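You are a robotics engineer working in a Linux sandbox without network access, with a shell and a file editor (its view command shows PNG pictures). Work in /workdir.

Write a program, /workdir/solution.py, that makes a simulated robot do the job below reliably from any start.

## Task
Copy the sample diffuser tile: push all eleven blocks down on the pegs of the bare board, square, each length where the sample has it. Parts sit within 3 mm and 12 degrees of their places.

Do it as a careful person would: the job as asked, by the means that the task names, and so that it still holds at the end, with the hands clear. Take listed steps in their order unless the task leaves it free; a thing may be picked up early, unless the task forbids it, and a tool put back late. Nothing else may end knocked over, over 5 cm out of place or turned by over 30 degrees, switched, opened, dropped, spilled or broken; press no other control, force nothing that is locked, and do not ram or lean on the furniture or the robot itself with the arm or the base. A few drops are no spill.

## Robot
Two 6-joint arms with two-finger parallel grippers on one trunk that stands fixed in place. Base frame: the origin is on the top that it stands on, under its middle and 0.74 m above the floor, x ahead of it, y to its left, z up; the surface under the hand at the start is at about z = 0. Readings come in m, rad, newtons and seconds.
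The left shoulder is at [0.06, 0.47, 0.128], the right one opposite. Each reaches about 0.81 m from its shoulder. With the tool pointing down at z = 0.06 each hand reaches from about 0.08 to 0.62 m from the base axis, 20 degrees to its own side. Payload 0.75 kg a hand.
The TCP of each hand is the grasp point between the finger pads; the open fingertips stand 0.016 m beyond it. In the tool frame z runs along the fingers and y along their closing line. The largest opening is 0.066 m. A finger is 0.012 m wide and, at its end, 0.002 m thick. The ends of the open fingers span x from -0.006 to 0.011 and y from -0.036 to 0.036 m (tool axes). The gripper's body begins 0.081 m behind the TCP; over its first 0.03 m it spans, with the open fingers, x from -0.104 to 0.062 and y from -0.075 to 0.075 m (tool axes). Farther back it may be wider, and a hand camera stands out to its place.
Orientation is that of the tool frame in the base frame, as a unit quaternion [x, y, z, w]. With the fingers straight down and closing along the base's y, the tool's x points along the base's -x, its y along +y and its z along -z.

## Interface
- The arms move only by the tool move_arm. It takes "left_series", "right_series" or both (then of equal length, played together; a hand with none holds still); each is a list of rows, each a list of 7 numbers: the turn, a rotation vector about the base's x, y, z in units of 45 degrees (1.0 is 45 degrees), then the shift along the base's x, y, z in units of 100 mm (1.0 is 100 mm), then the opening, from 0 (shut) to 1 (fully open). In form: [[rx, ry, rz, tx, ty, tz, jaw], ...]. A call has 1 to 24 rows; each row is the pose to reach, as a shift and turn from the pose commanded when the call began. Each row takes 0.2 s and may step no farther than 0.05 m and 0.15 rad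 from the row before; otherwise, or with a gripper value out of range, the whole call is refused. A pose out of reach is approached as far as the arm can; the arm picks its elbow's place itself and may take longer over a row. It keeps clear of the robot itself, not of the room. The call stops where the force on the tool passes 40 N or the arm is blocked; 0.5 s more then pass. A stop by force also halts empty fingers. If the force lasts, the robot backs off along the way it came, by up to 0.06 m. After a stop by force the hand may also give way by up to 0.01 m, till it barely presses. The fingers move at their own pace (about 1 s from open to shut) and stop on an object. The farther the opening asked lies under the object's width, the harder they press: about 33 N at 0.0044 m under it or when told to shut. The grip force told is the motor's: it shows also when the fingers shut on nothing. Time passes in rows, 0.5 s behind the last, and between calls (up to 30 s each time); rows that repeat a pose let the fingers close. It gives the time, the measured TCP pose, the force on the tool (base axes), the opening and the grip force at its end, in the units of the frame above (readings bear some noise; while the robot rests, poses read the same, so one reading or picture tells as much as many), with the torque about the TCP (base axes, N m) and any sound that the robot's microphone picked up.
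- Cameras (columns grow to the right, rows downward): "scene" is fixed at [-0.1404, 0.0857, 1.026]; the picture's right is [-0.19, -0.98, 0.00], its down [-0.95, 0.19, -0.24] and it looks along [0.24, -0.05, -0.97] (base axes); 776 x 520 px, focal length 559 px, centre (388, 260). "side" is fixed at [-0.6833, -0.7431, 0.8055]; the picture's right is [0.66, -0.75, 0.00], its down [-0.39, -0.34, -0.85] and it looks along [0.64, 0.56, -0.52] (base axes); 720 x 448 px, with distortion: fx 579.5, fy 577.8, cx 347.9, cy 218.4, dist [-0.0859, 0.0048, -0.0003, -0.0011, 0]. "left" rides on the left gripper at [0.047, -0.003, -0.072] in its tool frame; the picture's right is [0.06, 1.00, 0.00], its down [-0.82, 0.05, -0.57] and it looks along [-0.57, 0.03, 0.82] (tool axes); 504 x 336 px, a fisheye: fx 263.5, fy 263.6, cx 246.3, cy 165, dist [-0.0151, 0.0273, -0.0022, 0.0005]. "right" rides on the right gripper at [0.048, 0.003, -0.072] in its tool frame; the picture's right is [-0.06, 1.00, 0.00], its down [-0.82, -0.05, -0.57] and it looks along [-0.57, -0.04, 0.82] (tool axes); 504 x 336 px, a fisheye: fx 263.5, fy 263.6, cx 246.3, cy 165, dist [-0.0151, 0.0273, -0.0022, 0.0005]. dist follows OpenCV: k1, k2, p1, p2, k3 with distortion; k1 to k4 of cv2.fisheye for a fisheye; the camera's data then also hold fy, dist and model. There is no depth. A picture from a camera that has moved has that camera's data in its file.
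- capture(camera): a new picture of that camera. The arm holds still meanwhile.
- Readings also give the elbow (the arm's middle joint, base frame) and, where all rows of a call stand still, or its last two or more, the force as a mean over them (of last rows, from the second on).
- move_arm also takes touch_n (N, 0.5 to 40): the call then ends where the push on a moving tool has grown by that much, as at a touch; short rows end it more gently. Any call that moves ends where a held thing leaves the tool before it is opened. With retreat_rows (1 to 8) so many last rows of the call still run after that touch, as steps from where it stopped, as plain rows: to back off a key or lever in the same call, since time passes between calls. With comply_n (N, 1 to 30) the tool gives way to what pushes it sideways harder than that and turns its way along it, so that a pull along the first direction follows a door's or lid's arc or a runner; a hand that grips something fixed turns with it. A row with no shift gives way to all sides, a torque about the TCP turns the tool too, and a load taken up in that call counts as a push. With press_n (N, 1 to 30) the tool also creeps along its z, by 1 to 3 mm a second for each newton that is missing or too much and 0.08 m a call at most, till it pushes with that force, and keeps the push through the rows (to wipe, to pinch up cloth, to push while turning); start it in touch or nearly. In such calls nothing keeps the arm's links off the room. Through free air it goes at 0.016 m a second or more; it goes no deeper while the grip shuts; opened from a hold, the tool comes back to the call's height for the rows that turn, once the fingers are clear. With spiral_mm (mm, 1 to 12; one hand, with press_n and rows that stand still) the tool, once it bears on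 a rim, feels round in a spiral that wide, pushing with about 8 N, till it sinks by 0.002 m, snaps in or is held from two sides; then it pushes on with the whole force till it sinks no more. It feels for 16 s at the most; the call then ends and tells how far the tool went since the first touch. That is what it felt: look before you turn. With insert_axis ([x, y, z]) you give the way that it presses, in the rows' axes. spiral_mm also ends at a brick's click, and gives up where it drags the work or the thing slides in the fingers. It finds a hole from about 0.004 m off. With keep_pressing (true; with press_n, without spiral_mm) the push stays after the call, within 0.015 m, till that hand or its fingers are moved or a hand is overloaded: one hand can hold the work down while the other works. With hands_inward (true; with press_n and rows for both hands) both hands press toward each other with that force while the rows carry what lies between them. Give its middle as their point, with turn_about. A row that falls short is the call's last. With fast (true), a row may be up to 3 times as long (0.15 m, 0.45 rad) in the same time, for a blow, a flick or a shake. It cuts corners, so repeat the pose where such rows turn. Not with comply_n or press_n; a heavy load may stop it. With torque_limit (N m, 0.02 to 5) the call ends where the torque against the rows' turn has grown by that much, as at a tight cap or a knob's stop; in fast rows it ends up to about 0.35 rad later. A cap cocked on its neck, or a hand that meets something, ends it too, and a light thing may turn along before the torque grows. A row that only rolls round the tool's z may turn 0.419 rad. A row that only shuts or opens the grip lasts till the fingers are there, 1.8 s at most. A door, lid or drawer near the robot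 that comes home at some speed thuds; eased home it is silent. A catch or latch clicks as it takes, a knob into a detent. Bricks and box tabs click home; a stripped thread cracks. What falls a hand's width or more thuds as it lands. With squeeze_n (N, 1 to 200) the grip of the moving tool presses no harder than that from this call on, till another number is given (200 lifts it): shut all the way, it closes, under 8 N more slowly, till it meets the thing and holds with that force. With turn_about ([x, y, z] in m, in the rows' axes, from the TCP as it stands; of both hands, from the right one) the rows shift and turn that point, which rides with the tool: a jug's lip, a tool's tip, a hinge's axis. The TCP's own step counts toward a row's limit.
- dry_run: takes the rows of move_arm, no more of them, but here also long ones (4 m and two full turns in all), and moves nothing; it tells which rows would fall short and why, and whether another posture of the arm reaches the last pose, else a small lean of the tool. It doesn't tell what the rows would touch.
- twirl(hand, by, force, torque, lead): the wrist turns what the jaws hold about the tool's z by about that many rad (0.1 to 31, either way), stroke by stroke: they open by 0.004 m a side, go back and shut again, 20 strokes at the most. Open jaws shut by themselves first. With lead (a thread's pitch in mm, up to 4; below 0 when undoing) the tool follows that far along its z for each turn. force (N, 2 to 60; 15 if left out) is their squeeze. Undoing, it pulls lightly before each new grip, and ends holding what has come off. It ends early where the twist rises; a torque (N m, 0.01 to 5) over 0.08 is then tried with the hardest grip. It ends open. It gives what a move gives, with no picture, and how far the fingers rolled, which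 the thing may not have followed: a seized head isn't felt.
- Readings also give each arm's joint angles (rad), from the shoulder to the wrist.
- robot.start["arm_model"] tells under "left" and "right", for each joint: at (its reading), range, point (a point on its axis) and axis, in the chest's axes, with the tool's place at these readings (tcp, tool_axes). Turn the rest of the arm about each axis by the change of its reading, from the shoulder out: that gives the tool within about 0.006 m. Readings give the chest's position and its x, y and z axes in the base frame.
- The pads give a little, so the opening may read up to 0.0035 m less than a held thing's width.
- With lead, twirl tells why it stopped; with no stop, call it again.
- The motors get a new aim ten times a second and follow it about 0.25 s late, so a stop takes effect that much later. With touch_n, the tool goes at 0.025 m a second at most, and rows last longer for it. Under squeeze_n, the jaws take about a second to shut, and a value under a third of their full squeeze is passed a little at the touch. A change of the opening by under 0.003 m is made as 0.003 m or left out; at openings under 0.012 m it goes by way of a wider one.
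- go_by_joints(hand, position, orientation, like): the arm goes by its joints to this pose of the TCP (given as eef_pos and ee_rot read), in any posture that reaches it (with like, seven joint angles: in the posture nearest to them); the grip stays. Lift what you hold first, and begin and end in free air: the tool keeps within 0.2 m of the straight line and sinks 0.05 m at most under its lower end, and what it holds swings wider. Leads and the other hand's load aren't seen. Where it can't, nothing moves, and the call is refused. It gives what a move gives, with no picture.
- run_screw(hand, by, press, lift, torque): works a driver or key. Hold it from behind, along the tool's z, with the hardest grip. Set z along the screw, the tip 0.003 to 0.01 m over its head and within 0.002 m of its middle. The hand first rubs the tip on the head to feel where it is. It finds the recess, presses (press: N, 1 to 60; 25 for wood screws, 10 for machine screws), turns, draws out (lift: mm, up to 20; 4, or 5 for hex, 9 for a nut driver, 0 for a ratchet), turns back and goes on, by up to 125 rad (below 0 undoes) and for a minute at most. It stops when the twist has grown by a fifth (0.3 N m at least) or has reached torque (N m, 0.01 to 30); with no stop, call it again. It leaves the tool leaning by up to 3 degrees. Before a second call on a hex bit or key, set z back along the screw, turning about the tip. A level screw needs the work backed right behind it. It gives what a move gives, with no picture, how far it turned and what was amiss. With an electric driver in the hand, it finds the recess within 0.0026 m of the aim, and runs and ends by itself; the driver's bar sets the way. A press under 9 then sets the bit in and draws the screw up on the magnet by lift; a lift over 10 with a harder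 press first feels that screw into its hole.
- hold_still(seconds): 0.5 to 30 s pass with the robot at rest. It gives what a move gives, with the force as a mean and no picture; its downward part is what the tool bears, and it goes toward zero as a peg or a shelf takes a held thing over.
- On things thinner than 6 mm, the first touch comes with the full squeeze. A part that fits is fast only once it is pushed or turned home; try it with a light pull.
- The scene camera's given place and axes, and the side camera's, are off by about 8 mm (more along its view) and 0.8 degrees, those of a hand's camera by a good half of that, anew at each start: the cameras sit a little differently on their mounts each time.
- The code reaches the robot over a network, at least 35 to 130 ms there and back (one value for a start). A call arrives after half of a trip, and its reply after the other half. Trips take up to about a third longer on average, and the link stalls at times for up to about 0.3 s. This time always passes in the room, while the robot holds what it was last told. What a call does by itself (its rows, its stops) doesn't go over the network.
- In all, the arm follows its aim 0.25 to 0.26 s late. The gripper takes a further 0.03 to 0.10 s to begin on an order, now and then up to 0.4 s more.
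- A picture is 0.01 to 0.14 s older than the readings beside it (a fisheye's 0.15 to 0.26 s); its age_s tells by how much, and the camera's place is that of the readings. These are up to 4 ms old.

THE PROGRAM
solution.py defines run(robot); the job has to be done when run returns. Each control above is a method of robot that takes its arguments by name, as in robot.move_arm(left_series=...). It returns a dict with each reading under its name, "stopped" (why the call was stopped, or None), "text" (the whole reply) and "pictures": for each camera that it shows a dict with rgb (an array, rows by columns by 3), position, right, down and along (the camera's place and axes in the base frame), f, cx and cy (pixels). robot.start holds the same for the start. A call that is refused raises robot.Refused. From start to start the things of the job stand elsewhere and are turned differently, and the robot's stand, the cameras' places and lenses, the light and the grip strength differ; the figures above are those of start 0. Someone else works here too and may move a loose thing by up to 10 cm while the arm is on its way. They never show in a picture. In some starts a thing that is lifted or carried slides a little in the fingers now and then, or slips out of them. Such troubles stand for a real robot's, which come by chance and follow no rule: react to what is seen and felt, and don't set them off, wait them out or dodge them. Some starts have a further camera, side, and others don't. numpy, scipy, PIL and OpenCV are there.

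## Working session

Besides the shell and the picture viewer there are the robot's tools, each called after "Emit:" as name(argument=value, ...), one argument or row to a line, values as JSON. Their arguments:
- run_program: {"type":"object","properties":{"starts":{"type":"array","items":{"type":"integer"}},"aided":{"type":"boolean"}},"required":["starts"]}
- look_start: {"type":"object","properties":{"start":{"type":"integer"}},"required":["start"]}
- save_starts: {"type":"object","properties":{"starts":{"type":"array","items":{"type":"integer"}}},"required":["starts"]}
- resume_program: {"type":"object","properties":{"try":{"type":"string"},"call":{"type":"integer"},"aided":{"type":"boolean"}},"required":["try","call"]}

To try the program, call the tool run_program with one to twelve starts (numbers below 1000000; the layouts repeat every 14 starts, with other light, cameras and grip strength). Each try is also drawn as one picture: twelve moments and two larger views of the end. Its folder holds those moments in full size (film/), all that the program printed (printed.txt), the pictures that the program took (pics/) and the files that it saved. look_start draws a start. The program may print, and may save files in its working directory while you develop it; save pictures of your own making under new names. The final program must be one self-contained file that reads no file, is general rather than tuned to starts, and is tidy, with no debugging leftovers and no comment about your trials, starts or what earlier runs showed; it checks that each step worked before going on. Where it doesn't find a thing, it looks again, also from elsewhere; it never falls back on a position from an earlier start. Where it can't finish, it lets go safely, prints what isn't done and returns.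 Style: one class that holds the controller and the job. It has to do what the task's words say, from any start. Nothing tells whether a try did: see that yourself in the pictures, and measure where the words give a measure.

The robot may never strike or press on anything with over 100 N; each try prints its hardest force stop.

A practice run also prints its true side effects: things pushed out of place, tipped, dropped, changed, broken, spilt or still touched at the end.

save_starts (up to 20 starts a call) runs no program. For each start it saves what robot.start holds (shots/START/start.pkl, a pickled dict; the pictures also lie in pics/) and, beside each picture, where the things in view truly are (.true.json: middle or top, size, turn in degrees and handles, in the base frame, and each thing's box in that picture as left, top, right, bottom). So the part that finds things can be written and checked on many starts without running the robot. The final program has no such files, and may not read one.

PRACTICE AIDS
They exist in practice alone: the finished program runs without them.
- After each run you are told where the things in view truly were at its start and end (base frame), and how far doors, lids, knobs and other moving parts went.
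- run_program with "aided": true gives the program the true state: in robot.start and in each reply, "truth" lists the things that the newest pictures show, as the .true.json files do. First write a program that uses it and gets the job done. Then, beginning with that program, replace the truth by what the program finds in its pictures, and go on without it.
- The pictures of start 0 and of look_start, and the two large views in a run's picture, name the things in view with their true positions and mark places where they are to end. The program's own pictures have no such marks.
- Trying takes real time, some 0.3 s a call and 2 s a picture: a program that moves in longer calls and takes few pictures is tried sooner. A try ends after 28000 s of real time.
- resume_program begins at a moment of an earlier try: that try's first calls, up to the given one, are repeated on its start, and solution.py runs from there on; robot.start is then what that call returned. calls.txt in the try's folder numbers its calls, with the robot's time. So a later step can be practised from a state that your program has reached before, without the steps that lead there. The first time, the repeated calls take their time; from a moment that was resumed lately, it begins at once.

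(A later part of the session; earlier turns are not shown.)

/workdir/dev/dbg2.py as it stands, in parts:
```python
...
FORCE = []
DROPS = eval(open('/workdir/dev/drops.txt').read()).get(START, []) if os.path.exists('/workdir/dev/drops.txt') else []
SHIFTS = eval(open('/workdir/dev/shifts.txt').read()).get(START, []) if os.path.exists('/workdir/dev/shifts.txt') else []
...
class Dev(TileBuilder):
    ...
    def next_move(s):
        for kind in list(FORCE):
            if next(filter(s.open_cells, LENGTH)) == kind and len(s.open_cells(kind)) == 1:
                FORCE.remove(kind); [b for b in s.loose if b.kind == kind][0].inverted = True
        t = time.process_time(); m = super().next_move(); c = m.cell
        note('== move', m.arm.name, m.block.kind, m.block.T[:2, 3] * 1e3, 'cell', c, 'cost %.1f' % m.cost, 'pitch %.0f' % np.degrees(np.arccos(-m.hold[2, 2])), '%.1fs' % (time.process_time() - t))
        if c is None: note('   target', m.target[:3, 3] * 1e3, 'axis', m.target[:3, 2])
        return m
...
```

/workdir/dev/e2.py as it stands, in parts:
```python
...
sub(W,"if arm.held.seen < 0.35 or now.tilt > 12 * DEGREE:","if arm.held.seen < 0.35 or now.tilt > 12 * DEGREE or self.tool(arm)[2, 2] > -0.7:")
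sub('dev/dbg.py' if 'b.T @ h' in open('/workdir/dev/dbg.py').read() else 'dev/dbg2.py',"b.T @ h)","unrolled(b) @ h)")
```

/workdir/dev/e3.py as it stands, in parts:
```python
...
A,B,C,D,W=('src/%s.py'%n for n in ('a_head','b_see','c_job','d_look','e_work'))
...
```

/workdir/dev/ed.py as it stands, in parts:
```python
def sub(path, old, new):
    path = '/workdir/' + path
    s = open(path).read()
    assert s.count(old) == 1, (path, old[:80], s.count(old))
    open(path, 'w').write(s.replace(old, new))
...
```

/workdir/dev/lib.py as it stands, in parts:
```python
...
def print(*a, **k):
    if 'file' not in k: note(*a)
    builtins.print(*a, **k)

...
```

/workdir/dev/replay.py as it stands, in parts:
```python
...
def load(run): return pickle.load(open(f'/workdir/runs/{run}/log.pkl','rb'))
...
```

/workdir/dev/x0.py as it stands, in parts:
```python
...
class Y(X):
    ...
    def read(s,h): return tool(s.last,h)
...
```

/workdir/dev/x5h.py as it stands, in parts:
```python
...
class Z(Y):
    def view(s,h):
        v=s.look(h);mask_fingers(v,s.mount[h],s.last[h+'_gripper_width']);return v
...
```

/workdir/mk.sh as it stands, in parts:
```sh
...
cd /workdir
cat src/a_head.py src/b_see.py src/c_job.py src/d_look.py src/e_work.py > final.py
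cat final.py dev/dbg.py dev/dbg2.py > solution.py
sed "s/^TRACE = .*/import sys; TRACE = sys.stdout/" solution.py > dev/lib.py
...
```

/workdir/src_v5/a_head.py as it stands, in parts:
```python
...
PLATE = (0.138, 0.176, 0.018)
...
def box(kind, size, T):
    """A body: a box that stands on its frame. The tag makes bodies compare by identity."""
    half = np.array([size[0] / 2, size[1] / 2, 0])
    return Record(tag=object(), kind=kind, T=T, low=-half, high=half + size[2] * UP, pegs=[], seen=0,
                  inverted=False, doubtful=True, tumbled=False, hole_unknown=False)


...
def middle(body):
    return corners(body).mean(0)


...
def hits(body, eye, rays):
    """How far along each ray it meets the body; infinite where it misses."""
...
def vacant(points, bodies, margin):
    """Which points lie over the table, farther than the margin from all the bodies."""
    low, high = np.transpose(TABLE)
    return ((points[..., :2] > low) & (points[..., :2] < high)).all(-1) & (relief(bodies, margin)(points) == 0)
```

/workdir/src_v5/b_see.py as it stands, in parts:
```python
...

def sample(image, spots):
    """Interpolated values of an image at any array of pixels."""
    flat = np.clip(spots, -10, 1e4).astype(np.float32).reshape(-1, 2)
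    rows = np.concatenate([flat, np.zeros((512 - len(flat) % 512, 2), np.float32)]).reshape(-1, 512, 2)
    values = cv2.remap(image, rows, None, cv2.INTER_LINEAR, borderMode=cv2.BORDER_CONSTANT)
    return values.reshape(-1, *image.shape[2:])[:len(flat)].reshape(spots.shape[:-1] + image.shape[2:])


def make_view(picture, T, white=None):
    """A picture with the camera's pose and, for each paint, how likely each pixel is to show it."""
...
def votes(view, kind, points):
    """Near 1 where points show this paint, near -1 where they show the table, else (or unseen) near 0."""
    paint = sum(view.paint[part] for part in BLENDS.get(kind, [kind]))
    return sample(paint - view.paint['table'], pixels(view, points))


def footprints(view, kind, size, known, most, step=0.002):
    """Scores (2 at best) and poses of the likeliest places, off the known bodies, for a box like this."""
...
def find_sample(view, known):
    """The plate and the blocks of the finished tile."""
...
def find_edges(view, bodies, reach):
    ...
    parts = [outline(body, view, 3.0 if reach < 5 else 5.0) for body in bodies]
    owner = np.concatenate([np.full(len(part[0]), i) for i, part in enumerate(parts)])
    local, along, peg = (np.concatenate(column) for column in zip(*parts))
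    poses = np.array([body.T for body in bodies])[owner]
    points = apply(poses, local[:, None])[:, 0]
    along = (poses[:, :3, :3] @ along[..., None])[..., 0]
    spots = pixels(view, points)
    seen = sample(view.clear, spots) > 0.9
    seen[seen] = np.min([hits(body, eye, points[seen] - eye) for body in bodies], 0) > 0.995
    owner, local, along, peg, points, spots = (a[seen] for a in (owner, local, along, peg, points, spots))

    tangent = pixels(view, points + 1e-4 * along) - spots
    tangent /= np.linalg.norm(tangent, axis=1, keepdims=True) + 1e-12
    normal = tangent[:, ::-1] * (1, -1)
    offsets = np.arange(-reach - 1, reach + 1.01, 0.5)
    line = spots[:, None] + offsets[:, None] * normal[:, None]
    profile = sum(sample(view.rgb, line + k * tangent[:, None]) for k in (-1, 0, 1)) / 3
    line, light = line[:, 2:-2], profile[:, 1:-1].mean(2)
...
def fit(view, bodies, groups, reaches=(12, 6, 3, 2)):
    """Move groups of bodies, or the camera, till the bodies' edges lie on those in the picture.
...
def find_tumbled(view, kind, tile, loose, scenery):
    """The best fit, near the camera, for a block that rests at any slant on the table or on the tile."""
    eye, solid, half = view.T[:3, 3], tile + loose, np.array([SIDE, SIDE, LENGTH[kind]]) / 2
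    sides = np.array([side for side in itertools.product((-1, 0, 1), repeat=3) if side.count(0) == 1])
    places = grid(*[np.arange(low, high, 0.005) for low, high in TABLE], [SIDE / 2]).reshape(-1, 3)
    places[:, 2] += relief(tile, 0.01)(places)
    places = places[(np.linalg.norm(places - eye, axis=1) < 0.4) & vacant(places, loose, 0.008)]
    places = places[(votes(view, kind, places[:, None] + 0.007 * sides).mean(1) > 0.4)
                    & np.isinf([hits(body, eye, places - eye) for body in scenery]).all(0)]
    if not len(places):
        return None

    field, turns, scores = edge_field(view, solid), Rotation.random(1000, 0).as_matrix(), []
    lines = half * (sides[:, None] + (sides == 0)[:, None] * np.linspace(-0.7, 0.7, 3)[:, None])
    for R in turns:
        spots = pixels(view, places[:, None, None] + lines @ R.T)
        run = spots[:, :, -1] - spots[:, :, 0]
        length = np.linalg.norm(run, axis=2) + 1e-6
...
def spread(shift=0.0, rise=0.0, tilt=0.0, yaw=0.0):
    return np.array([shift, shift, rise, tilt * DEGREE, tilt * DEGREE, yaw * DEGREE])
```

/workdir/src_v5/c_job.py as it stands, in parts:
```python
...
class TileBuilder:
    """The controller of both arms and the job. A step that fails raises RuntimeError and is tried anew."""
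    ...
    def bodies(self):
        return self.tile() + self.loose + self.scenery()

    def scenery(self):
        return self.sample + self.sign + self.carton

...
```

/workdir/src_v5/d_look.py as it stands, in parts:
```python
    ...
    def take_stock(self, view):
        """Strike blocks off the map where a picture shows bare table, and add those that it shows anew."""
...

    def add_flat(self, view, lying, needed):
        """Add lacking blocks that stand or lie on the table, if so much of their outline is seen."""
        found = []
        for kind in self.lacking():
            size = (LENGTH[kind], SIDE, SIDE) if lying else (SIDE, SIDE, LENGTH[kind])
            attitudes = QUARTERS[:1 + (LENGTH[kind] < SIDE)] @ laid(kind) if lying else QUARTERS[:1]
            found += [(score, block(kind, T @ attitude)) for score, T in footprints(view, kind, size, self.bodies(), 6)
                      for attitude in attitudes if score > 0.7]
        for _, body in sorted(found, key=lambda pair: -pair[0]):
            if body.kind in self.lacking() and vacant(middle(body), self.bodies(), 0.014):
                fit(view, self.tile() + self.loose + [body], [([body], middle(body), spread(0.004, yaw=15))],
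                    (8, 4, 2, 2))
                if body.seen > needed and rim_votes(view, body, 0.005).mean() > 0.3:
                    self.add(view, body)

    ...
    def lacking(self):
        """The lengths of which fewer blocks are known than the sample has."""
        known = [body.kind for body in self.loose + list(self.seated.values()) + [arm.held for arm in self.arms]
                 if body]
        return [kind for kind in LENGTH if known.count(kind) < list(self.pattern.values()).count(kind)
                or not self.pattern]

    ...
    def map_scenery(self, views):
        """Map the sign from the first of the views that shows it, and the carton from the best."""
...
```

```bash
cd /workdir; cat > tmp/e.py <<'EOF'
import sys; sys.path.insert(0,'/workdir/dev')
from ed import *
sub('src/b_see.py', '''    seen[seen] = np.min([hits(body, eye, points[seen] - eye) for body in bodies], 0) > 0.995
''', '''    seen[seen] = in_sight(view, points[seen], bodies)
''')
sub('src/b_see.py', '''    places = places[(votes(view, kind, places[:, None] + 0.007 * sides).mean(1) > 0.4)
                    & np.isinf([hits(body, eye, places - eye) for body in scenery]).all(0)]
''', '''    places = places[in_sight(view, places, scenery)]
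    places = places[votes(view, kind, places[:, None] + 0.007 * sides).mean(1) > 0.4]
''')
sub('src/b_see.py' if 'def sample(image' in open('/workdir/src/b_see.py').read() else 'src/a_head.py', '''def sample(image, spots):''', '''def in_sight(view, points, bodies):
    """Which points the bodies don't hide from the camera."""
    eye = view.T[:3, 3]
    return np.min([hits(body, eye, points - eye) for body in bodies], 0) > 0.995


def sample(image, spots):''')
sub('src/d_look.py' if 'def add_flat' in open('/workdir/src/d_look.py').read() else 'src/c_job.py', '''            if body.kind in self.lacking() and vacant(middle(body), self.bodies(), 0.014):
''', '''            if (body.kind in self.lacking() and vacant(middle(body), self.bodies(), 0.014)
                    and in_sight(view, middle(body), self.scenery())):
''')
sub('dev/dbg.py' if "'== move'" in open('/workdir/dev/dbg.py').read() else 'dev/dbg2.py', """'pitch %.0f' % np.degrees(np.arccos(-m.hold[2, 2])), """, """'pitch %.0f tip %.0f' % (np.degrees(np.arccos(-m.hold[2, 2])), np.degrees(np.arccos(min(1, np.abs(m.hold[:2, 1]).max())))), """)
EOF
python3 tmp/e.py && ./mk.sh && cd dev && time python3 t22.py; cat t64.py; ls ../shots | wc -l; head -30 t55.py
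```

```text
0 0 lbe0/2.1 lbe0/2.3 rbe0/5.5[2.5] rbe24/5.7 lor0/0.3 ror0/2.9 lte0/0.1 rte0/0.2 rte0/1.0 rbr0/0.2 lbr0/4.8(16) 4.8
1 0 lbe0/2.3 lbe0/2.8 rbe0/5.3[2.5] rbe24/6.5[2.5] ror0/0.2 lor-12/8.3(27) lte0/0.2 rte0/0.2 rte0/1.6 lbr0/0.0 rbr0/0.8 4.5
2 0 lbe0/2.4 rbe12/5.8[2.5] rbe12/5.6[2.6] lbe0/11.3(11)[2.7] ror12/1.7 lor12/4.2 lte0/0.1 rte0/0.5 rte0/2.0 lbr0/0.0 rbr12/1.6 4.9
3 0 lbe0/2.3 lbe0/3.9[2.5] rbe12/8.6[2.6] rbe-12/11.4[2.6] ror0/0.2 lor0/5.4(16) rte0/0.0 lte0/0.9 rte0/2.2 rbr0/0.2 lbr12/1.2 4.6
4 0 rbe0/2.4[2.5] lbe12/3.4 lbe0/3.4 rbe-12/7.8[2.6] ror12/2.4[2.5] lor0/3.7 lte0/0.1 rte0/0.3 rte0/0.3 rbr0/0.1 lbr12/1.2 4.7
5 0 lbe0/2.8 rbe12/4.6[2.5] lbe24/7.4[2.5] rbe0/7.7(20)[2.7] ror0/0.3 lor12/4.9 lte0/0.1 rte0/0.3 rte0/2.3 rbr0/0.0 lbr12/1.2 4.6
6 0 lbe0/2.3[2.5] rbe0/5.8[2.6] rbe-24/8.1 lbe-12/8.9[2.6] ror0/0.2 lor12/4.8 rte0/0.1 lte0/0.1 rte0/0.2 rbr0/0.6 lbr12/4.0(25) 4.3
7 0 lbe0/2.2 rbe0/4.4 rbe-24/7.4 lbe-12/7.8[2.5] ror0/1.1[2.5] lor0/5.2(15) rte0/0.1 rte0/0.3 lte0/1.3 rbr0/0.1 lbr12/1.3 4.8
8 0 lbe0/2.2 lbe0/4.0 rbe0/7.9[2.6] rbe-12/10.6(28)[2.6] ror0/0.2 lor24/5.8 lte0/0.1 rte0/0.4 rte0/2.5 rbr0/0.1 lbr12/1.2 4.6
9 0 lbe0/2.2 lbe0/2.5 rbe0/3.4[2.5] rbe12/5.8[2.6] ror0/2.0[2.5] lor12/2.2 lte0/0.1 rte0/0.4 rte0/0.4 rbr0/0.2 lbr0/4.6(23) 5.0
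10 0 lbe0/2.4[2.5] lbe0/2.5 rbe0/3.1 rbe-12/11.1(13)[2.6] ror-12/3.6[2.5] lor12/3.9 lte0/0.3 rte0/0.4 rte0/1.0 rbr0/0.1 lbr12/1.2 4.5
11 0 lbe0/3.6 rbe12/3.8[2.5] lbe0/4.0[2.5] rbe12/6.8[2.5] ror0/0.3 lor12/3.7[2.5] lte0/0.1 rte0/0.2 rte-12/3.9 lbr0/0.1 rbr0/0.2 4.8
12 0 rbe0/4.2[2.5] lbe0/7.1(27)[2.7] lbe24/7.6 rbe24/7.8[2.5] ror0/0.2 lor0/2.2 rte0/0.0 lte0/0.6 rte0/2.7 lbr0/0.1 rbr12/1.2 5.0
13 0 rbe0/2.6 rbe0/2.9[2.5] lbe-12/5.6 lbe-24/7.2 lor0/0.8 ror0/1.1[2.5] lte0/0.2 rte0/0.4 rte0/0.5 rbr0/0.1 lbr12/5.1(16) 4.8
from t22 import *
import copy
def case(seed):
    rng=np.random.default_rng(seed); j=world(seed%14); j.make_way=lambda arm=None:None
    for k in range(rng.integers(0,11)):
        m=j.next_move(); m.block.T=m.target; j.loose.remove(m.block);j.seated[m.cell]=m.block;j.board.pegs.remove(m.cell)
    m=j.next_move(); b=m.block; a,z=b.T[:3,3].copy(),m.target[:3,3]
    for _ in range(500):
        p=a+(z-a)*rng.uniform(0,.7)**2/.7+rng.normal(0,.05,3); u=rng.uniform()
        T=on_table(p[0],p[1],rng.uniform(0,6.3)); b.T=T@laid(b.kind) if u<.85 else T; b.inverted=u>.93
        pts=apply(b.T,grid(*map(np.linspace,b.low,b.high,(3,3,8))).reshape(-1,3))
        if vacant(pts,j.others(b),0.002).all() and np.hypot(*pts[:,:2].T).min()>.04 and min(np.hypot(*(pts-x.points[0])[:,:2].T).min() for x in j.arms)>.1: break
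    txt='%d %s %s ax %s inv %d seated %d:'%(seed,b.kind,(middle(b)*1e3).round()[:2],b.T[:3,2].round(1),b.inverted,len(j.seated)); t=time.time(); kind=b.kind; ok=False
    for step in range(12):
        try: m=j.next_move()
        except RuntimeError as e: txt+=' STUCK'; break
        tip=np.degrees(np.arcsin(abs(m.hold[2,1])+0)) if 0 else np.degrees(np.arccos(min(1,np.abs(m.hold[:2,1]).max())))
        txt+=' %s%s%s%.0f'%(m.arm.name[0],'' if m.block is b else '('+m.block.kind[:2]+')','S' if m.cell is not None else 'T' if standing(m.block)!=(m.target[2,2]>.7) else 'M',m.cost)+('t%.0f'%tip if tip>1 else '')
        settle(m.block,m.target)
        if m.cell is not None:
            j.loose.remove(m.block);j.seated[m.cell]=m.block;j.board.pegs.remove(m.cell)
            if not j.open_cells(kind): ok=True; break
    return ok,txt+' %.0fs'%(time.time()-t)
if __name__=='__main__':
    from multiprocessing import Pool
    cv2.setNumThreads(1)
    seeds=range(int(sys.argv[1]),int(sys.argv[2])) if sys.argv[1]!='-' else list(map(int,sys.argv[2:]))
    with Pool(2) as p:
        for ok,txt in p.imap_unordered(case,seeds): builtins.print('ok  ' if ok else 'FAIL',txt,flush=True)
54
from replay import *
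KIND={'short':'beige','medium':'orange','long':'teal','extra':'brown'}
def odd(t):
    L=LENGTH[KIND[t['name'].split()[0]]]; z=t['centre'][2]
    return not(min(abs(z-x) for x in (L/2,.018))<.0012 or (abs(z-L/2-.018)<.001 and t['tilt']<3))
def gather():
    out=[]
    for p in sorted(glob.glob('/workdir/runs/0[2-9][689]*')+glob.glob('/workdir/runs/03*')):
        run=os.path.basename(p)
        try: D=load(run)
        except Exception: continue
        k=0
        for n in sorted(D['states']):
            if n>=len(D['log']): continue
            st=unplain(D['states'][n]); cam=D['log'][n][1]['camera']; r=D['log'][n][2]
            if any(a.held for a in st['arms']) or not st['pattern']: continue
            pic=r['pictures'][cam]; v=Record(picture=pic,T=camera_pose(pic))
            for t in r.get('truth',[]):
                if 'block' in t['name'] and odd(t):
                    px=pixels(v,np.array(t['centre'])); d=np.linalg.norm(v.T[:3,3]-t['centre'])
                    if 30<px[0]<470 and 20<px[1] and (px[1]<120 or 170<px[0]<330 and px[1]<300) and d<.33 and k<7:
                        out.append((run,n,KIND[t['name'].split()[0]],np.array(t['centre']),d)); k+=1
    return out
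def one(run,n,kind,c,d):
    D=load(run); j,arm=restore(D,n); j.loose=[b for b in j.loose if not b.tumbled and np.linalg.norm(middle(b)-c)>.02]
    v=j.look(arm); t=time.time()
    b=find_tumbled(v,kind,j.tile(),j.loose,j.scenery())
    return (run,n,kind,'d %.2f'%d,b and ('%.2f'%b.seen,((middle(b)-c)*1e3).round()),'%.1f'%(time.time()-t)),cv2.resize(draw(v,j.tile()+j.loose+[b]*(b is not None)),(378,252),interpolation=cv2.INTER_AREA)
from multiprocessing import Pool
cv2.setNumThreads(1)
real	1m6.645s
user	1m5.940s
sys	0m0.834s
```

```bash
cd /workdir/dev; cat replay.py; cat > t66.py <<'EOF'
from replay import *
import glob
for p in sorted(glob.glob('/workdir/runs/03[01]_*')):
    run=os.path.basename(p); D=load(run)
    n=[i for i,(name,kw,r) in enumerate(D['log']) if name=='capture' and kw['camera']=='scene'][0]
    pic=D['log'][n][2]['pictures']['scene']
    class F:
        start=D['log'][0][2]
    j=TileBuilder(F); v=make_view(pic,j.scene.T)
    score,T=footprints(v,'beige',PLATE,[],1,0.003)[0]
    j.board=box('beige',PLATE,T); fit(v,[j.board],[([j.board],middle(j.board),spread(0.005,yaw=5))])
    j.sample=find_sample(v,[j.board]); j.map_scenery([v]); j.take_stock(v)
    old=[l for l in open(p+'/trace.txt') if ' stock ' in l][0].count('(')
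    builtins.print(run,old,len(j.loose),len(j.sign),len(j.carton))
EOF
python3 t66.py
```

```text
"""replay.py RUNGLOB [every] : redo logged looks with the present code"""
import sys,glob,pickle,os
sys.path.insert(0,'/workdir/dev')
from lib import *
class Fake:
    class Refused(Exception): pass
    def __init__(s,D,n): s.start=D['log'][0][2]; s.rep=D['log'][n][2]
    def capture(s,camera): return s.rep
def restore(D,n,cls=TileBuilder):
    j=cls.__new__(cls); st=unplain(D['states'][n]); st.pop('aimed',None)
    vars(j).update(st); j.robot=Fake(D,n)
    for a in j.arms:
        for k,v in dict(tried=[]).items():
            if not hasattr(a,k): setattr(a,k,v)
    for b in j.tile()+j.loose+[a.held for a in j.arms if a.held]:
        if not hasattr(b,'tumbled'): b.tumbled=False
    arm=[a for a in j.arms if a.name==D['log'][n][1]['camera']][0]
    return j,arm
def load(run): return pickle.load(open(f'/workdir/runs/{run}/log.pkl','rb'))
def one(run,every):
    D=load(run); out=[]
    for n in sorted(D['states'])[2::every]:
        if n>=len(D['log']): continue
        j,arm=restore(D,n); v=j.look(arm)
        out.append((run,n,v.match,v.tile_match,int((v.edges.owner<len(j.tile())).sum()),invert(j.board.T)@v.T,arm.held.seen if arm.held else -1,None if not arm.held else arm.grip.copy()))
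    return out
if __name__=='__main__':
    from multiprocessing import Pool
    cv2.setNumThreads(1)
    runs=[os.path.basename(p) for p in sorted(glob.glob('/workdir/runs/'+sys.argv[1]))]
    with Pool(2) as p: R=sum(p.starmap(one,[(r,int(sys.argv[2])) for r in runs]),[])
    pickle.dump(R,open('/workdir/tmp/%s.pkl'%sys.argv[3],'wb'))
    m=np.array([r[2:5] for r in R]); print(len(R),'match',np.percentile(m[:,0],[0,1,5,25,50]),'tile',np.percentile(m[m[:,2]>60,1],[0,1,5,25,50]))
030_start54 10 10 3 1
030_start55 11 11 3 1
030_start56 11 11 3 1
030_start57 11 11 3 0
030_start58 11 11 3 1
030_start59 11 11 3 1
030_start60 11 11 3 1
030_start61 11 11 3 1
030_start62 11 11 3 1
030_start63 11 11 3 1
030_start64 8 8 3 1
030_start65 11 11 3 1
031_start0 10 10 3 1
031_start1 11 11 3 1
031_start2 11 11 3 1
031_start3 11 11 3 1
031_start4 12 11 3 1
031_start5 12 11 3 1
031_start6 11 11 3 1
031_start7 10 10 3 1
031_start8 11 11 3 1
031_start9 11 11 3 1
```

Emit:
run_program(
  starts=[0,1,2,3,4,5,6,7,8,9],
  aided=true,
)

```text
start 0: the program ran to its end; ended at 512 s after 449 calls; force stops 0; side effects: none; picture: runs/032_start0/film.png
truly, at the start (base frame, m): pegged diffuser board middle [0.162, -0.006, 0.015], turned -65.0 degrees; medium diffuser block middle [0.02, 0.186, 0.028], turned -102.0 degrees; short diffuser block middle [0.089, -0.236, 0.015], turned -75.0 degrees; long diffuser block middle [0.25, -0.155, 0.04], turned -76.0 degrees; short diffuser block middle [0.128, 0.216, 0.015], turned -99.0 degrees; short diffuser block middle [0.175, -0.326, 0.015], turned -75.0 degrees; extra long diffuser block middle [0.026, 0.094, 0.053], turned -103.0 degrees; long diffuser block middle [0.211, 0.199, 0.04], turned -89.0 degrees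; long diffuser block middle [0.003, -0.237, 0.04], turned -72.0 degrees; short diffuser block middle [0.238, 0.269, 0.015], turned -118.0 degrees; extra long diffuser block middle [0.111, -0.159, 0.053], turned -73.0 degrees; medium diffuser block middle [0.206, -0.226, 0.028], turned -109.0 degrees; sample diffuser tile middle [0.391, -0.04, 0.062], turned -83.0 degrees; sample sign middle [0.441, -0.312, 0.107], turned -100.0 degrees; offcuts carton middle [0.5, 0.408, 0.06], turned -86.0 degrees
truly, at the end (base frame, m): pegged diffuser board middle [0.163, -0.014, 0.015], turned -65.0 degrees; medium diffuser block middle [0.221, -0.05, 0.046], turned -155.0 degrees; short diffuser block middle [0.189, 0.02, 0.033], turned -65.0 degrees; long diffuser block middle [0.186, -0.065, 0.058], turned -155.0 degrees; short diffuser block middle [0.152, -0.081, 0.033], turned -65.0 degrees; short diffuser block middle [0.121, -0.012, 0.033], turned -65.0 degrees; extra long diffuser block middle [0.155, 0.003, 0.071], turned 115.0 degrees; long diffuser block middle [0.173, 0.054, 0.058], turned -65.0 degrees; long diffuser block middle [0.136, -0.047, 0.058], turned -155.0 degrees; short diffuser block middle [0.139, 0.038, 0.033], turned -65.0 degrees; extra long diffuser block middle [0.205, -0.014, 0.071], turned -65.0 degrees; medium diffuser block middle [0.104, 0.021, 0.046], turned -155.0 degrees; sample sign middle [0.441, -0.312, 0.107], turned -100.0 degrees; offcuts carton middle [0.5, 0.408, 0.06], turned -86.0 degrees
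Trouble: the beige block is not as it was
Trouble: the board is not where it was
Trouble: the teal block is not as it was
Trouble: the board is not where it was

start 1: the program ran to its end; ended at 431 s after 400 calls; force stops 0; side effects: none; picture: runs/032_start1/film.png
truly, at the start (base frame, m): pegged diffuser board middle [0.159, -0.03, 0.015], turned -79.0 degrees; medium diffuser block middle [-0.033, 0.087, 0.028], turned -63.0 degrees; short diffuser block middle [0.164, -0.324, 0.015], turned -87.0 degrees; long diffuser block middle [0.177, -0.219, 0.04], turned -110.0 degrees; short diffuser block middle [0.044, 0.186, 0.015], turned -78.0 degrees; short diffuser block middle [0.236, -0.308, 0.015], turned -94.0 degrees; extra long diffuser block middle [0.143, 0.123, 0.053], turned -77.0 degrees; long diffuser block middle [0.163, 0.215, 0.04], turned -113.0 degrees; long diffuser block middle [0.025, -0.155, 0.04], turned -63.0 degrees; short diffuser block middle [0.295, 0.224, 0.015], turned -78.0 degrees; extra long diffuser block middle [0.337, -0.122, 0.053], turned -61.0 degrees; medium diffuser block middle [0.085, -0.231, 0.028], turned -122.0 degrees; sample diffuser tile middle [0.402, 0.076, 0.062], turned -82.0 degrees; sample sign middle [0.395, -0.314, 0.107], turned -57.0 degrees; offcuts carton middle [0.5, 0.408, 0.06], turned -86.0 degrees
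truly, at the end (base frame, m): pegged diffuser board middle [0.158, -0.03, 0.015], turned -79.0 degrees; medium diffuser block middle [0.11, 0.019, 0.046], turned -79.0 degrees; short diffuser block middle [0.117, -0.018, 0.033], turned -79.0 degrees; long diffuser block middle [0.124, -0.056, 0.058], turned -169.0 degrees; short diffuser block middle [0.147, 0.026, 0.033], turned -169.0 degrees; short diffuser block middle [0.131, -0.093, 0.033], turned 100.0 degrees; extra long diffuser block middle [0.154, -0.012, 0.071], turned 11.0 degrees; long diffuser block middle [0.185, 0.034, 0.058], turned -79.0 degrees; long diffuser block middle [0.168, -0.086, 0.058], turned -170.0 degrees; short diffuser block middle [0.192, -0.004, 0.033], turned -79.0 degrees; extra long diffuser block middle [0.199, -0.041, 0.071], turned -169.0 degrees; medium diffuser block middle [0.206, -0.078, 0.046], turned -79.0 degrees; sample sign middle [0.395, -0.314, 0.107], turned -57.0 degrees; offcuts carton middle [0.5, 0.408, 0.06], turned -86.0 degrees
Trouble: the board is not where it was
Trouble: the way is out of reach of the left arm

start 2: the program ran to its end; ended at 865 s after 688 calls; force stops 0; side effects: none; picture: runs/032_start2/film.png
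truly, at the start (base frame, m): pegged diffuser board middle [0.158, 0.051, 0.015], turned -74.0 degrees; medium diffuser block middle [0.027, 0.12, 0.028], turned -117.0 degrees; short diffuser block middle [0.078, -0.257, 0.015], turned -95.0 degrees; long diffuser block middle [0.123, -0.137, 0.04], turned -109.0 degrees; short diffuser block middle [0.113, 0.313, 0.015], turned -129.0 degrees; short diffuser block middle [0.145, -0.23, 0.015], turned -96.0 degrees; extra long diffuser block middle [0.127, 0.243, 0.053], turned -65.0 degrees; long diffuser block middle [0.239, 0.234, 0.04], turned -72.0 degrees; long diffuser block middle [-0.021, -0.17, 0.04], turned -73.0 degrees; short diffuser block middle [0.313, 0.28, 0.015], turned -72.0 degrees; extra long diffuser block middle [0.191, -0.133, 0.053], turned -81.0 degrees; medium diffuser block middle [0.163, -0.301, 0.028], turned -83.0 degrees; sample sign middle [0.49, -0.141, 0.107], turned -103.0 degrees; sample diffuser tile middle [0.377, 0.121, 0.062], turned -101.0 degrees; offcuts carton middle [0.5, 0.458, 0.06], turned -86.0 degrees
truly, at the end (base frame, m): 
Trouble: the board is not where it was
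Trouble: the left arm was stopped on its way
Trouble: the left arm was stopped on its way
Trouble: the left arm was stopped on its way
Trouble: the block slipped out of the hand
Trouble: the block slipped out of the hand
Trouble: the board is not where it was
Trouble: the block slipped out of the hand
Trouble: the board is not where it was
Trouble: the board is not where it was
Trouble: the block slipped out of the hand
Trouble: the brown block is the wrong way round
Trouble: the way is out of reach of the right arm
Trouble: the block slipped out of the hand
Trouble: the brown block is the wrong way round
Trouble: the brown block is the wrong way round
Trouble: the brown block is not as it was
Trouble: the brown block is the wrong way round
Trouble: the brown block is not as it was
Trouble: the brown block is the wrong way round
Trouble: the brown block is not as it was
Trouble: the brown block is not as it was
Not done: 1 brown still to be seated.

start 3: the program ran to its end; ended at 634 s after 574 calls; force stops 1, the hardest at 47 N; side effects: none; picture: runs/032_start3/film.png
truly, at the start (base frame, m): pegged diffuser board middle [0.159, -0.049, 0.015], turned -114.0 degrees; medium diffuser block middle [0.002, 0.092, 0.028], turned -124.0 degrees; short diffuser block middle [0.136, -0.329, 0.015], turned -110.0 degrees; long diffuser block middle [0.002, -0.117, 0.04], turned -64.0 degrees; short diffuser block middle [0.098, 0.246, 0.015], turned -97.0 degrees; short diffuser block middle [0.204, -0.375, 0.015], turned -86.0 degrees; extra long diffuser block middle [0.095, 0.153, 0.053], turned -97.0 degrees; long diffuser block middle [0.174, 0.111, 0.04], turned -97.0 degrees; long diffuser block middle [0.03, -0.213, 0.04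], turned -83.0 degrees; short diffuser block middle [0.219, 0.215, 0.015], turned -96.0 degrees; extra long diffuser block middle [0.233, -0.266, 0.053], turned -91.0 degrees; medium diffuser block middle [0.2, -0.209, 0.028], turned -76.0 degrees; sample diffuser tile middle [0.4, 0.008, 0.062], turned -126.0 degrees; offcuts carton middle [0.5, 0.408, 0.06], turned -86.0 degrees; sample sign middle [0.393, -0.321, 0.107], turned -109.0 degrees
truly, at the end (base frame, m): pegged diffuser board middle [0.163, -0.031, 0.015], turned -117.0 degrees; medium diffuser block middle [0.154, 0.037, 0.046], turned 63.0 degrees; short diffuser block middle [0.138, 0.003, 0.033], turned 150.0 degrees; long diffuser block middle [0.138, -0.083, 0.058], turned -27.0 degrees; short diffuser block middle [0.205, -0.031, 0.033], turned -116.0 degrees; short diffuser block middle [0.103, -0.065, 0.033], turned -32.0 degrees; extra long diffuser block middle [0.171, -0.014, 0.071], turned -26.0 degrees; long diffuser block middle [0.121, -0.032, 0.058], turned 59.0 degrees; long diffuser block middle [0.222, 0.003, 0.058], turned -116.0 degrees; short diffuser block middle [0.188, 0.02, 0.033], turned -117.0 degrees; extra long diffuser block middle [0.188, -0.065, 0.071], turned -117.0 degrees; medium diffuser block middle [0.172, -0.099, 0.046], turned 154.0 degrees; sample sign middle [0.393, -0.321, 0.107], turned -109.0 degrees; offcuts carton middle [0.5, 0.408, 0.06], turned -86.0 degrees
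Trouble: the board is not where it was
Trouble: the board is not where it was
Trouble: the left arm was stopped on its way
Trouble: the teal block is not as it was
Trouble: the board is not where it was
Trouble: the block has shifted in the fingers
Trouble: the brown block is the wrong way round

start 4: the program ran to its end; ended at 852 s after 707 calls; force stops 0; side effects: none; picture: runs/032_start4/film.png
truly, at the start (base frame, m): pegged diffuser board middle [0.165, -0.069, 0.015], turned -96.0 degrees; medium diffuser block middle [0.099, 0.099, 0.028], turned -103.0 degrees; short diffuser block middle [-0.003, -0.314, 0.015], turned -80.0 degrees; long diffuser block middle [0.188, -0.25, 0.04], turned -100.0 degrees; short diffuser block middle [0.0, 0.172, 0.015], turned -124.0 degrees; short diffuser block middle [0.24, -0.316, 0.015], turned -65.0 degrees; extra long diffuser block middle [0.106, 0.202, 0.053], turned -62.0 degrees; long diffuser block middle [0.228, 0.131, 0.04], turned -77.0 degrees; long diffuser block middle [0.017, -0.223, 0.04], turned -70.0 degrees; short diffuser block middle [0.202, 0.214, 0.015], turned -102.0 degrees; extra long diffuser block middle [0.291, -0.199, 0.053], turned -109.0 degrees; medium diffuser block middle [0.121, -0.292, 0.028], turned -58.0 degrees; sample diffuser tile middle [0.362, 0.056, 0.062], turned -81.0 degrees; sample sign middle [0.49, -0.238, 0.107], turned -61.0 degrees; offcuts carton middle [0.5, 0.408, 0.06], turned -86.0 degrees
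truly, at the end (base frame, m): pegged diffuser board middle [0.167, -0.079, 0.015], turned -96.0 degrees; medium diffuser block middle [0.198, -0.139, 0.046], turned -6.0 degrees; short diffuser block middle [0.123, -0.131, 0.033], turned 174.0 degrees; long diffuser block middle [0.21, -0.026, 0.058], turned -95.0 degrees; short diffuser block middle [0.173, -0.022, 0.033], turned 174.0 degrees; short diffuser block middle [0.131, -0.056, 0.033], turned -96.0 degrees; extra long diffuser block middle [0.169, -0.059, 0.071], turned -6.0 degrees; long diffuser block middle [0.161, -0.135, 0.058], turned -7.0 degrees; long diffuser block middle [0.126, -0.094, 0.058], turned -96.0 degrees; short diffuser block middle [0.206, -0.064, 0.033], turned -96.0 degrees; extra long diffuser block middle [0.202, -0.101, 0.071], turned -96.0 degrees; medium diffuser block middle [0.135, -0.018, 0.046], turned 84.0 degrees; offcuts carton middle [0.5, 0.408, 0.06], turned -86.0 degrees; sample sign middle [0.49, -0.238, 0.107], turned -61.0 degrees
Trouble: dropped on purpose
Trouble: dropped on purpose
Trouble: the orange block is the wrong way round
Trouble: dropped on purpose
Trouble: the teal block is the wrong way round
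Trouble: the left arm was stopped on its way
Trouble: dropped on purpose
Trouble: the teal block is the wrong way round
Trouble: dropped on purpose
Trouble: the block slipped out of the hand
Trouble: the brown block is the wrong way round
Trouble: the brown block is not as it was
Trouble: the brown block is the wrong way round

start 5: the program ran to its end; ended at 679 s after 560 calls; force stops 0; side effects: none; picture: runs/032_start5/film.png
truly, at the start (base frame, m): pegged diffuser board middle [0.153, -0.06, 0.015], turned -97.0 degrees; medium diffuser block middle [-0.034, 0.119, 0.028], turned -67.0 degrees; short diffuser block middle [0.127, -0.304, 0.015], turned -67.0 degrees; long diffuser block middle [0.117, -0.229, 0.04], turned -103.0 degrees; short diffuser block middle [0.162, 0.234, 0.015], turned -83.0 degrees; short diffuser block middle [0.227, -0.275, 0.015], turned -109.0 degrees; extra long diffuser block middle [0.141, 0.131, 0.053], turned -100.0 degrees; long diffuser block middle [0.252, 0.178, 0.04], turned -43.0 degrees; long diffuser block middle [0.0, -0.146, 0.04], turned -118.0 degrees; short diffuser block middle [0.114, 0.317, 0.015], turned -120.0 degrees; extra long diffuser block middle [0.273, -0.193, 0.053], turned -127.0 degrees; medium diffuser block middle [0.187, -0.214, 0.028], turned -100.0 degrees; sample diffuser tile middle [0.428, 0.094, 0.062], turned -56.0 degrees; offcuts carton middle [0.5, 0.408, 0.06], turned -86.0 degrees; sample sign middle [0.456, -0.253, 0.107], turned -79.0 degrees
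truly, at the end (base frame, m): pegged diffuser board middle [0.154, -0.054, 0.015], turned -98.0 degrees; medium diffuser block middle [0.124, 0.008, 0.046], turned -8.0 degrees; short diffuser block middle [0.194, -0.041, 0.033], turned -98.0 degrees; long diffuser block middle [0.146, -0.111, 0.058], turned -8.0 degrees; short diffuser block middle [0.161, 0.002, 0.033], turned 173.0 degrees; short diffuser block middle [0.109, -0.106, 0.033], turned -98.0 degrees; extra long diffuser block middle [0.156, -0.036, 0.071], turned -98.0 degrees; long diffuser block middle [0.199, -0.002, 0.058], turned -98.0 degrees; long diffuser block middle [0.114, -0.067, 0.058], turned 172.0 degrees; short diffuser block middle [0.119, -0.03, 0.033], turned -7.0 degrees; extra long diffuser block middle [0.189, -0.078, 0.071], turned -98.0 degrees; medium diffuser block middle [0.184, -0.115, 0.046], turned -7.0 degrees; offcuts carton middle [0.5, 0.408, 0.06], turned -86.0 degrees; sample sign middle [0.456, -0.253, 0.107], turned -79.0 degrees
Trouble: dropped on purpose
Trouble: dropped on purpose
Trouble: dropped on purpose
Trouble: the orange block is the wrong way round
Trouble: dropped on purpose
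Trouble: the block slipped out of the hand
Trouble: the teal block is the wrong way round
Trouble: dropped on purpose
Trouble: the block slipped out of the hand
Trouble: the block slipped out of the hand
Trouble: the brown block is the wrong way round

start 6: the program ran to its end; ended at 714 s after 589 calls; force stops 0; side effects: none; picture: runs/032_start6/film.png
truly, at the start (base frame, m): pegged diffuser board middle [0.156, -0.073, 0.015], turned -75.0 degrees; medium diffuser block middle [0.004, 0.15, 0.028], turned -88.0 degrees; short diffuser block middle [0.047, -0.264, 0.015], turned -69.0 degrees; long diffuser block middle [0.137, -0.25, 0.04], turned -99.0 degrees; short diffuser block middle [0.095, 0.308, 0.015], turned -84.0 degrees; short diffuser block middle [0.187, -0.325, 0.015], turned -125.0 degrees; extra long diffuser block middle [0.032, 0.095, 0.053], turned -82.0 degrees; long diffuser block middle [0.123, 0.204, 0.04], turned -48.0 degrees; long diffuser block middle [-0.019, -0.224, 0.04], turned -72.0 degrees; short diffuser block middle [0.183, 0.273, 0.015], turned -46.0 degrees; extra long diffuser block middle [0.312, -0.171, 0.053], turned -92.0 degrees; medium diffuser block middle [0.222, -0.239, 0.028], turned -65.0 degrees; sample diffuser tile middle [0.407, 0.076, 0.062], turned -54.0 degrees; sample sign middle [0.402, -0.324, 0.107], turned -88.0 degrees; offcuts carton middle [0.5, 0.408, 0.06], turned -86.0 degrees
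truly, at the end (base frame, m): pegged diffuser board middle [0.155, -0.075, 0.015], turned -75.0 degrees; medium diffuser block middle [0.207, -0.12, 0.046], turned -73.0 degrees; short diffuser block middle [0.134, -0.14, 0.033], turned -165.0 degrees; long diffuser block middle [0.177, -0.009, 0.058], turned -74.0 degrees; short diffuser block middle [0.14, -0.02, 0.033], turned 16.0 degrees; short diffuser block middle [0.113, -0.066, 0.033], turned 15.0 degrees; extra long diffuser block middle [0.197, -0.083, 0.071], turned -79.0 degrees; long diffuser block middle [0.17, -0.13, 0.058], turned 104.0 degrees; long diffuser block middle [0.124, -0.103, 0.058], turned -75.0 degrees; short diffuser block middle [0.187, -0.046, 0.033], turned -75.0 degrees; extra long diffuser block middle [0.15, -0.056, 0.071], turned -164.0 degrees; medium diffuser block middle [0.103, -0.03, 0.046], turned -164.0 degrees; sample sign middle [0.402, -0.324, 0.107], turned -88.0 degrees; offcuts carton middle [0.5, 0.408, 0.06], turned -86.0 degrees
Trouble: dropped on purpose
Trouble: dropped on purpose
Trouble: the orange block is the wrong way round
Trouble: dropped on purpose
Trouble: the teal block is the wrong way round
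Trouble: dropped on purpose
Trouble: dropped on purpose
Trouble: the brown block is the wrong way round

start 7: the program ran to its end; ended at 869 s after 684 calls; force stops 0; side effects: none; picture: runs/032_start7/film.png
truly, at the start (base frame, m): pegged diffuser board middle [0.175, -0.04, 0.015], turned -102.0 degrees; medium diffuser block middle [0.009, 0.102, 0.028], turned -98.0 degrees; short diffuser block middle [-0.026, -0.327, 0.015], turned -134.0 degrees; long diffuser block middle [0.172, -0.209, 0.04], turned -89.0 degrees; short diffuser block middle [0.124, 0.311, 0.015], turned -70.0 degrees; short diffuser block middle [0.31, -0.287, 0.015], turned -74.0 degrees; extra long diffuser block middle [0.15, 0.118, 0.053], turned -127.0 degrees; long diffuser block middle [0.108, 0.188, 0.04], turned -107.0 degrees; long diffuser block middle [0.034, -0.196, 0.04], turned -93.0 degrees; short diffuser block middle [0.305, 0.222, 0.015], turned -74.0 degrees; extra long diffuser block middle [0.241, -0.26, 0.053], turned -59.0 degrees; medium diffuser block middle [0.12, -0.266, 0.028], turned -83.0 degrees; sample diffuser tile middle [0.417, 0.072, 0.062], turned -58.0 degrees; sample sign middle [0.453, -0.326, 0.107], turned -99.0 degrees; offcuts carton middle [0.5, 0.408, 0.06], turned -86.0 degrees
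truly, at the end (base frame, m): pegged diffuser board middle [0.178, -0.039, 0.015], turned -102.0 degrees; medium diffuser block middle [0.153, 0.024, 0.046], turned 78.0 degrees; short diffuser block middle [0.129, -0.087, 0.033], turned 78.0 degrees; long diffuser block middle [0.165, -0.095, 0.058], turned 78.0 degrees; short diffuser block middle [0.219, -0.028, 0.033], turned -102.0 degrees; short diffuser block middle [0.189, 0.016, 0.033], turned 168.0 degrees; extra long diffuser block middle [0.182, -0.02, 0.071], turned 168.0 degrees; long diffuser block middle [0.137, -0.05, 0.058], turned 168.0 degrees; long diffuser block middle [0.227, 0.009, 0.058], turned -102.0 degrees; short diffuser block middle [0.144, -0.013, 0.033], turned 78.0 degrees; extra long diffuser block middle [0.21, -0.066, 0.071], turned 168.0 degrees; medium diffuser block middle [0.203, -0.103, 0.046], turned 78.0 degrees; sample sign middle [0.453, -0.326, 0.107], turned -99.0 degrees; offcuts carton middle [0.5, 0.408, 0.06], turned -86.0 degrees
Trouble: dropped on purpose
Trouble: the beige block is not as it was
Trouble: the beige block is the wrong way round
Trouble: dropped on purpose
Trouble: the orange block is not as it was
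Trouble: the orange block is the wrong way round
Trouble: dropped on purpose
Trouble: dropped on purpose
Trouble: the teal block is the wrong way round
Trouble: dropped on purpose
Trouble: the brown block is the wrong way round

start 8: the program ran to its end; ended at 749 s after 621 calls; force stops 0; side effects: none; picture: runs/032_start8/film.png
truly, at the start (base frame, m): pegged diffuser board middle [0.151, -0.057, 0.015], turned -81.0 degrees; medium diffuser block middle [0.014, 0.109, 0.028], turned -65.0 degrees; short diffuser block middle [0.007, -0.322, 0.015], turned -73.0 degrees; long diffuser block middle [0.029, -0.127, 0.04], turned -66.0 degrees; short diffuser block middle [0.134, 0.224, 0.015], turned -93.0 degrees; short diffuser block middle [0.185, -0.329, 0.015], turned -90.0 degrees; extra long diffuser block middle [0.117, 0.091, 0.053], turned -121.0 degrees; long diffuser block middle [0.272, 0.059, 0.04], turned -79.0 degrees; long diffuser block middle [0.095, -0.232, 0.04], turned -57.0 degrees; short diffuser block middle [0.197, 0.258, 0.015], turned -86.0 degrees; extra long diffuser block middle [0.189, -0.262, 0.053], turned -116.0 degrees; medium diffuser block middle [0.192, -0.197, 0.028], turned -83.0 degrees; sample diffuser tile middle [0.425, 0.0, 0.062], turned -68.0 degrees; sample sign middle [0.346, -0.262, 0.107], turned -92.0 degrees; offcuts carton middle [0.5, 0.408, 0.06], turned -86.0 degrees
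truly, at the end (base frame, m): pegged diffuser board middle [0.152, -0.061, 0.015], turned -81.0 degrees; medium diffuser block middle [0.198, -0.112, 0.046], turned -81.0 degrees; short diffuser block middle [0.112, -0.048, 0.033], turned -172.0 degrees; long diffuser block middle [0.118, -0.086, 0.058], turned -82.0 degrees; short diffuser block middle [0.144, -0.005, 0.033], turned -81.0 degrees; short diffuser block middle [0.123, -0.123, 0.033], turned -171.0 degrees; extra long diffuser block middle [0.15, -0.042, 0.071], turned -81.0 degrees; long diffuser block middle [0.181, 0.001, 0.058], turned -82.0 degrees; long diffuser block middle [0.16, -0.118, 0.058], turned 8.0 degrees; short diffuser block middle [0.187, -0.037, 0.033], turned -171.0 degrees; extra long diffuser block middle [0.193, -0.075, 0.071], turned -82.0 degrees; medium diffuser block middle [0.106, -0.01, 0.046], turned 99.0 degrees; sample sign middle [0.348, -0.263, 0.107], turned -93.0 degrees; offcuts carton middle [0.5, 0.408, 0.06], turned -86.0 degrees
Trouble: dropped on purpose
Trouble: the beige block is not as it was
Trouble: dropped on purpose
Trouble: dropped on purpose
Trouble: the orange block is the wrong way round
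Trouble: dropped on purpose
Trouble: the teal block is the wrong way round
Trouble: dropped on purpose

start 9: the program ran to its end; ended at 751 s after 655 calls; force stops 0; side effects: none; picture: runs/032_start9/film.png
truly, at the start (base frame, m): pegged diffuser board middle [0.174, -0.034, 0.015], turned -77.0 degrees; medium diffuser block middle [0.139, 0.161, 0.028], turned -95.0 degrees; short diffuser block middle [-0.012, -0.27, 0.015], turned -130.0 degrees; long diffuser block middle [0.186, -0.203, 0.04], turned -106.0 degrees; short diffuser block middle [0.093, 0.225, 0.015], turned -119.0 degrees; short diffuser block middle [0.204, -0.266, 0.015], turned -105.0 degrees; extra long diffuser block middle [0.007, 0.092, 0.053], turned -127.0 degrees; long diffuser block middle [0.251, 0.159, 0.04], turned -72.0 degrees; long diffuser block middle [-0.012, -0.16, 0.04], turned -46.0 degrees; short diffuser block middle [0.314, 0.247, 0.015], turned -96.0 degrees; extra long diffuser block middle [0.242, -0.2, 0.053], turned -90.0 degrees; medium diffuser block middle [0.103, -0.275, 0.028], turned -86.0 degrees; sample diffuser tile middle [0.386, 0.011, 0.062], turned -65.0 degrees; sample sign middle [0.484, -0.237, 0.107], turned -90.0 degrees; offcuts carton middle [0.5, 0.408, 0.06], turned -86.0 degrees
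truly, at the end (base frame, m): pegged diffuser board middle [0.176, -0.035, 0.015], turned -78.0 degrees; medium diffuser block middle [0.127, 0.013, 0.046], turned 102.0 degrees; short diffuser block middle [0.15, -0.099, 0.033], turned 102.0 degrees; long diffuser block middle [0.142, -0.062, 0.058], turned -168.0 degrees; short diffuser block middle [0.208, -0.009, 0.033], turned -168.0 degrees; short diffuser block middle [0.134, -0.025, 0.033], turned 102.0 degrees; extra long diffuser block middle [0.171, -0.016, 0.071], turned 102.0 degrees; long diffuser block middle [0.187, -0.091, 0.058], turned 12.0 degrees; long diffuser block middle [0.2, 0.028, 0.058], turned 13.0 degrees; short diffuser block middle [0.163, 0.02, 0.033], turned -78.0 degrees; extra long diffuser block middle [0.217, -0.046, 0.071], turned -78.0 degrees; medium diffuser block middle [0.225, -0.084, 0.046], turned -78.0 degrees; offcuts carton middle [0.5, 0.408, 0.06], turned -86.0 degrees; sample sign middle [0.484, -0.237, 0.107], turned -90.0 degrees
Trouble: dropped on purpose
Trouble: the beige block is the wrong way round
Trouble: dropped on purpose
Trouble: the orange block is the wrong way round
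Trouble: dropped on purpose
Trouble: the teal block is the wrong way round
Trouble: dropped on purpose
Trouble: dropped on purpose
```

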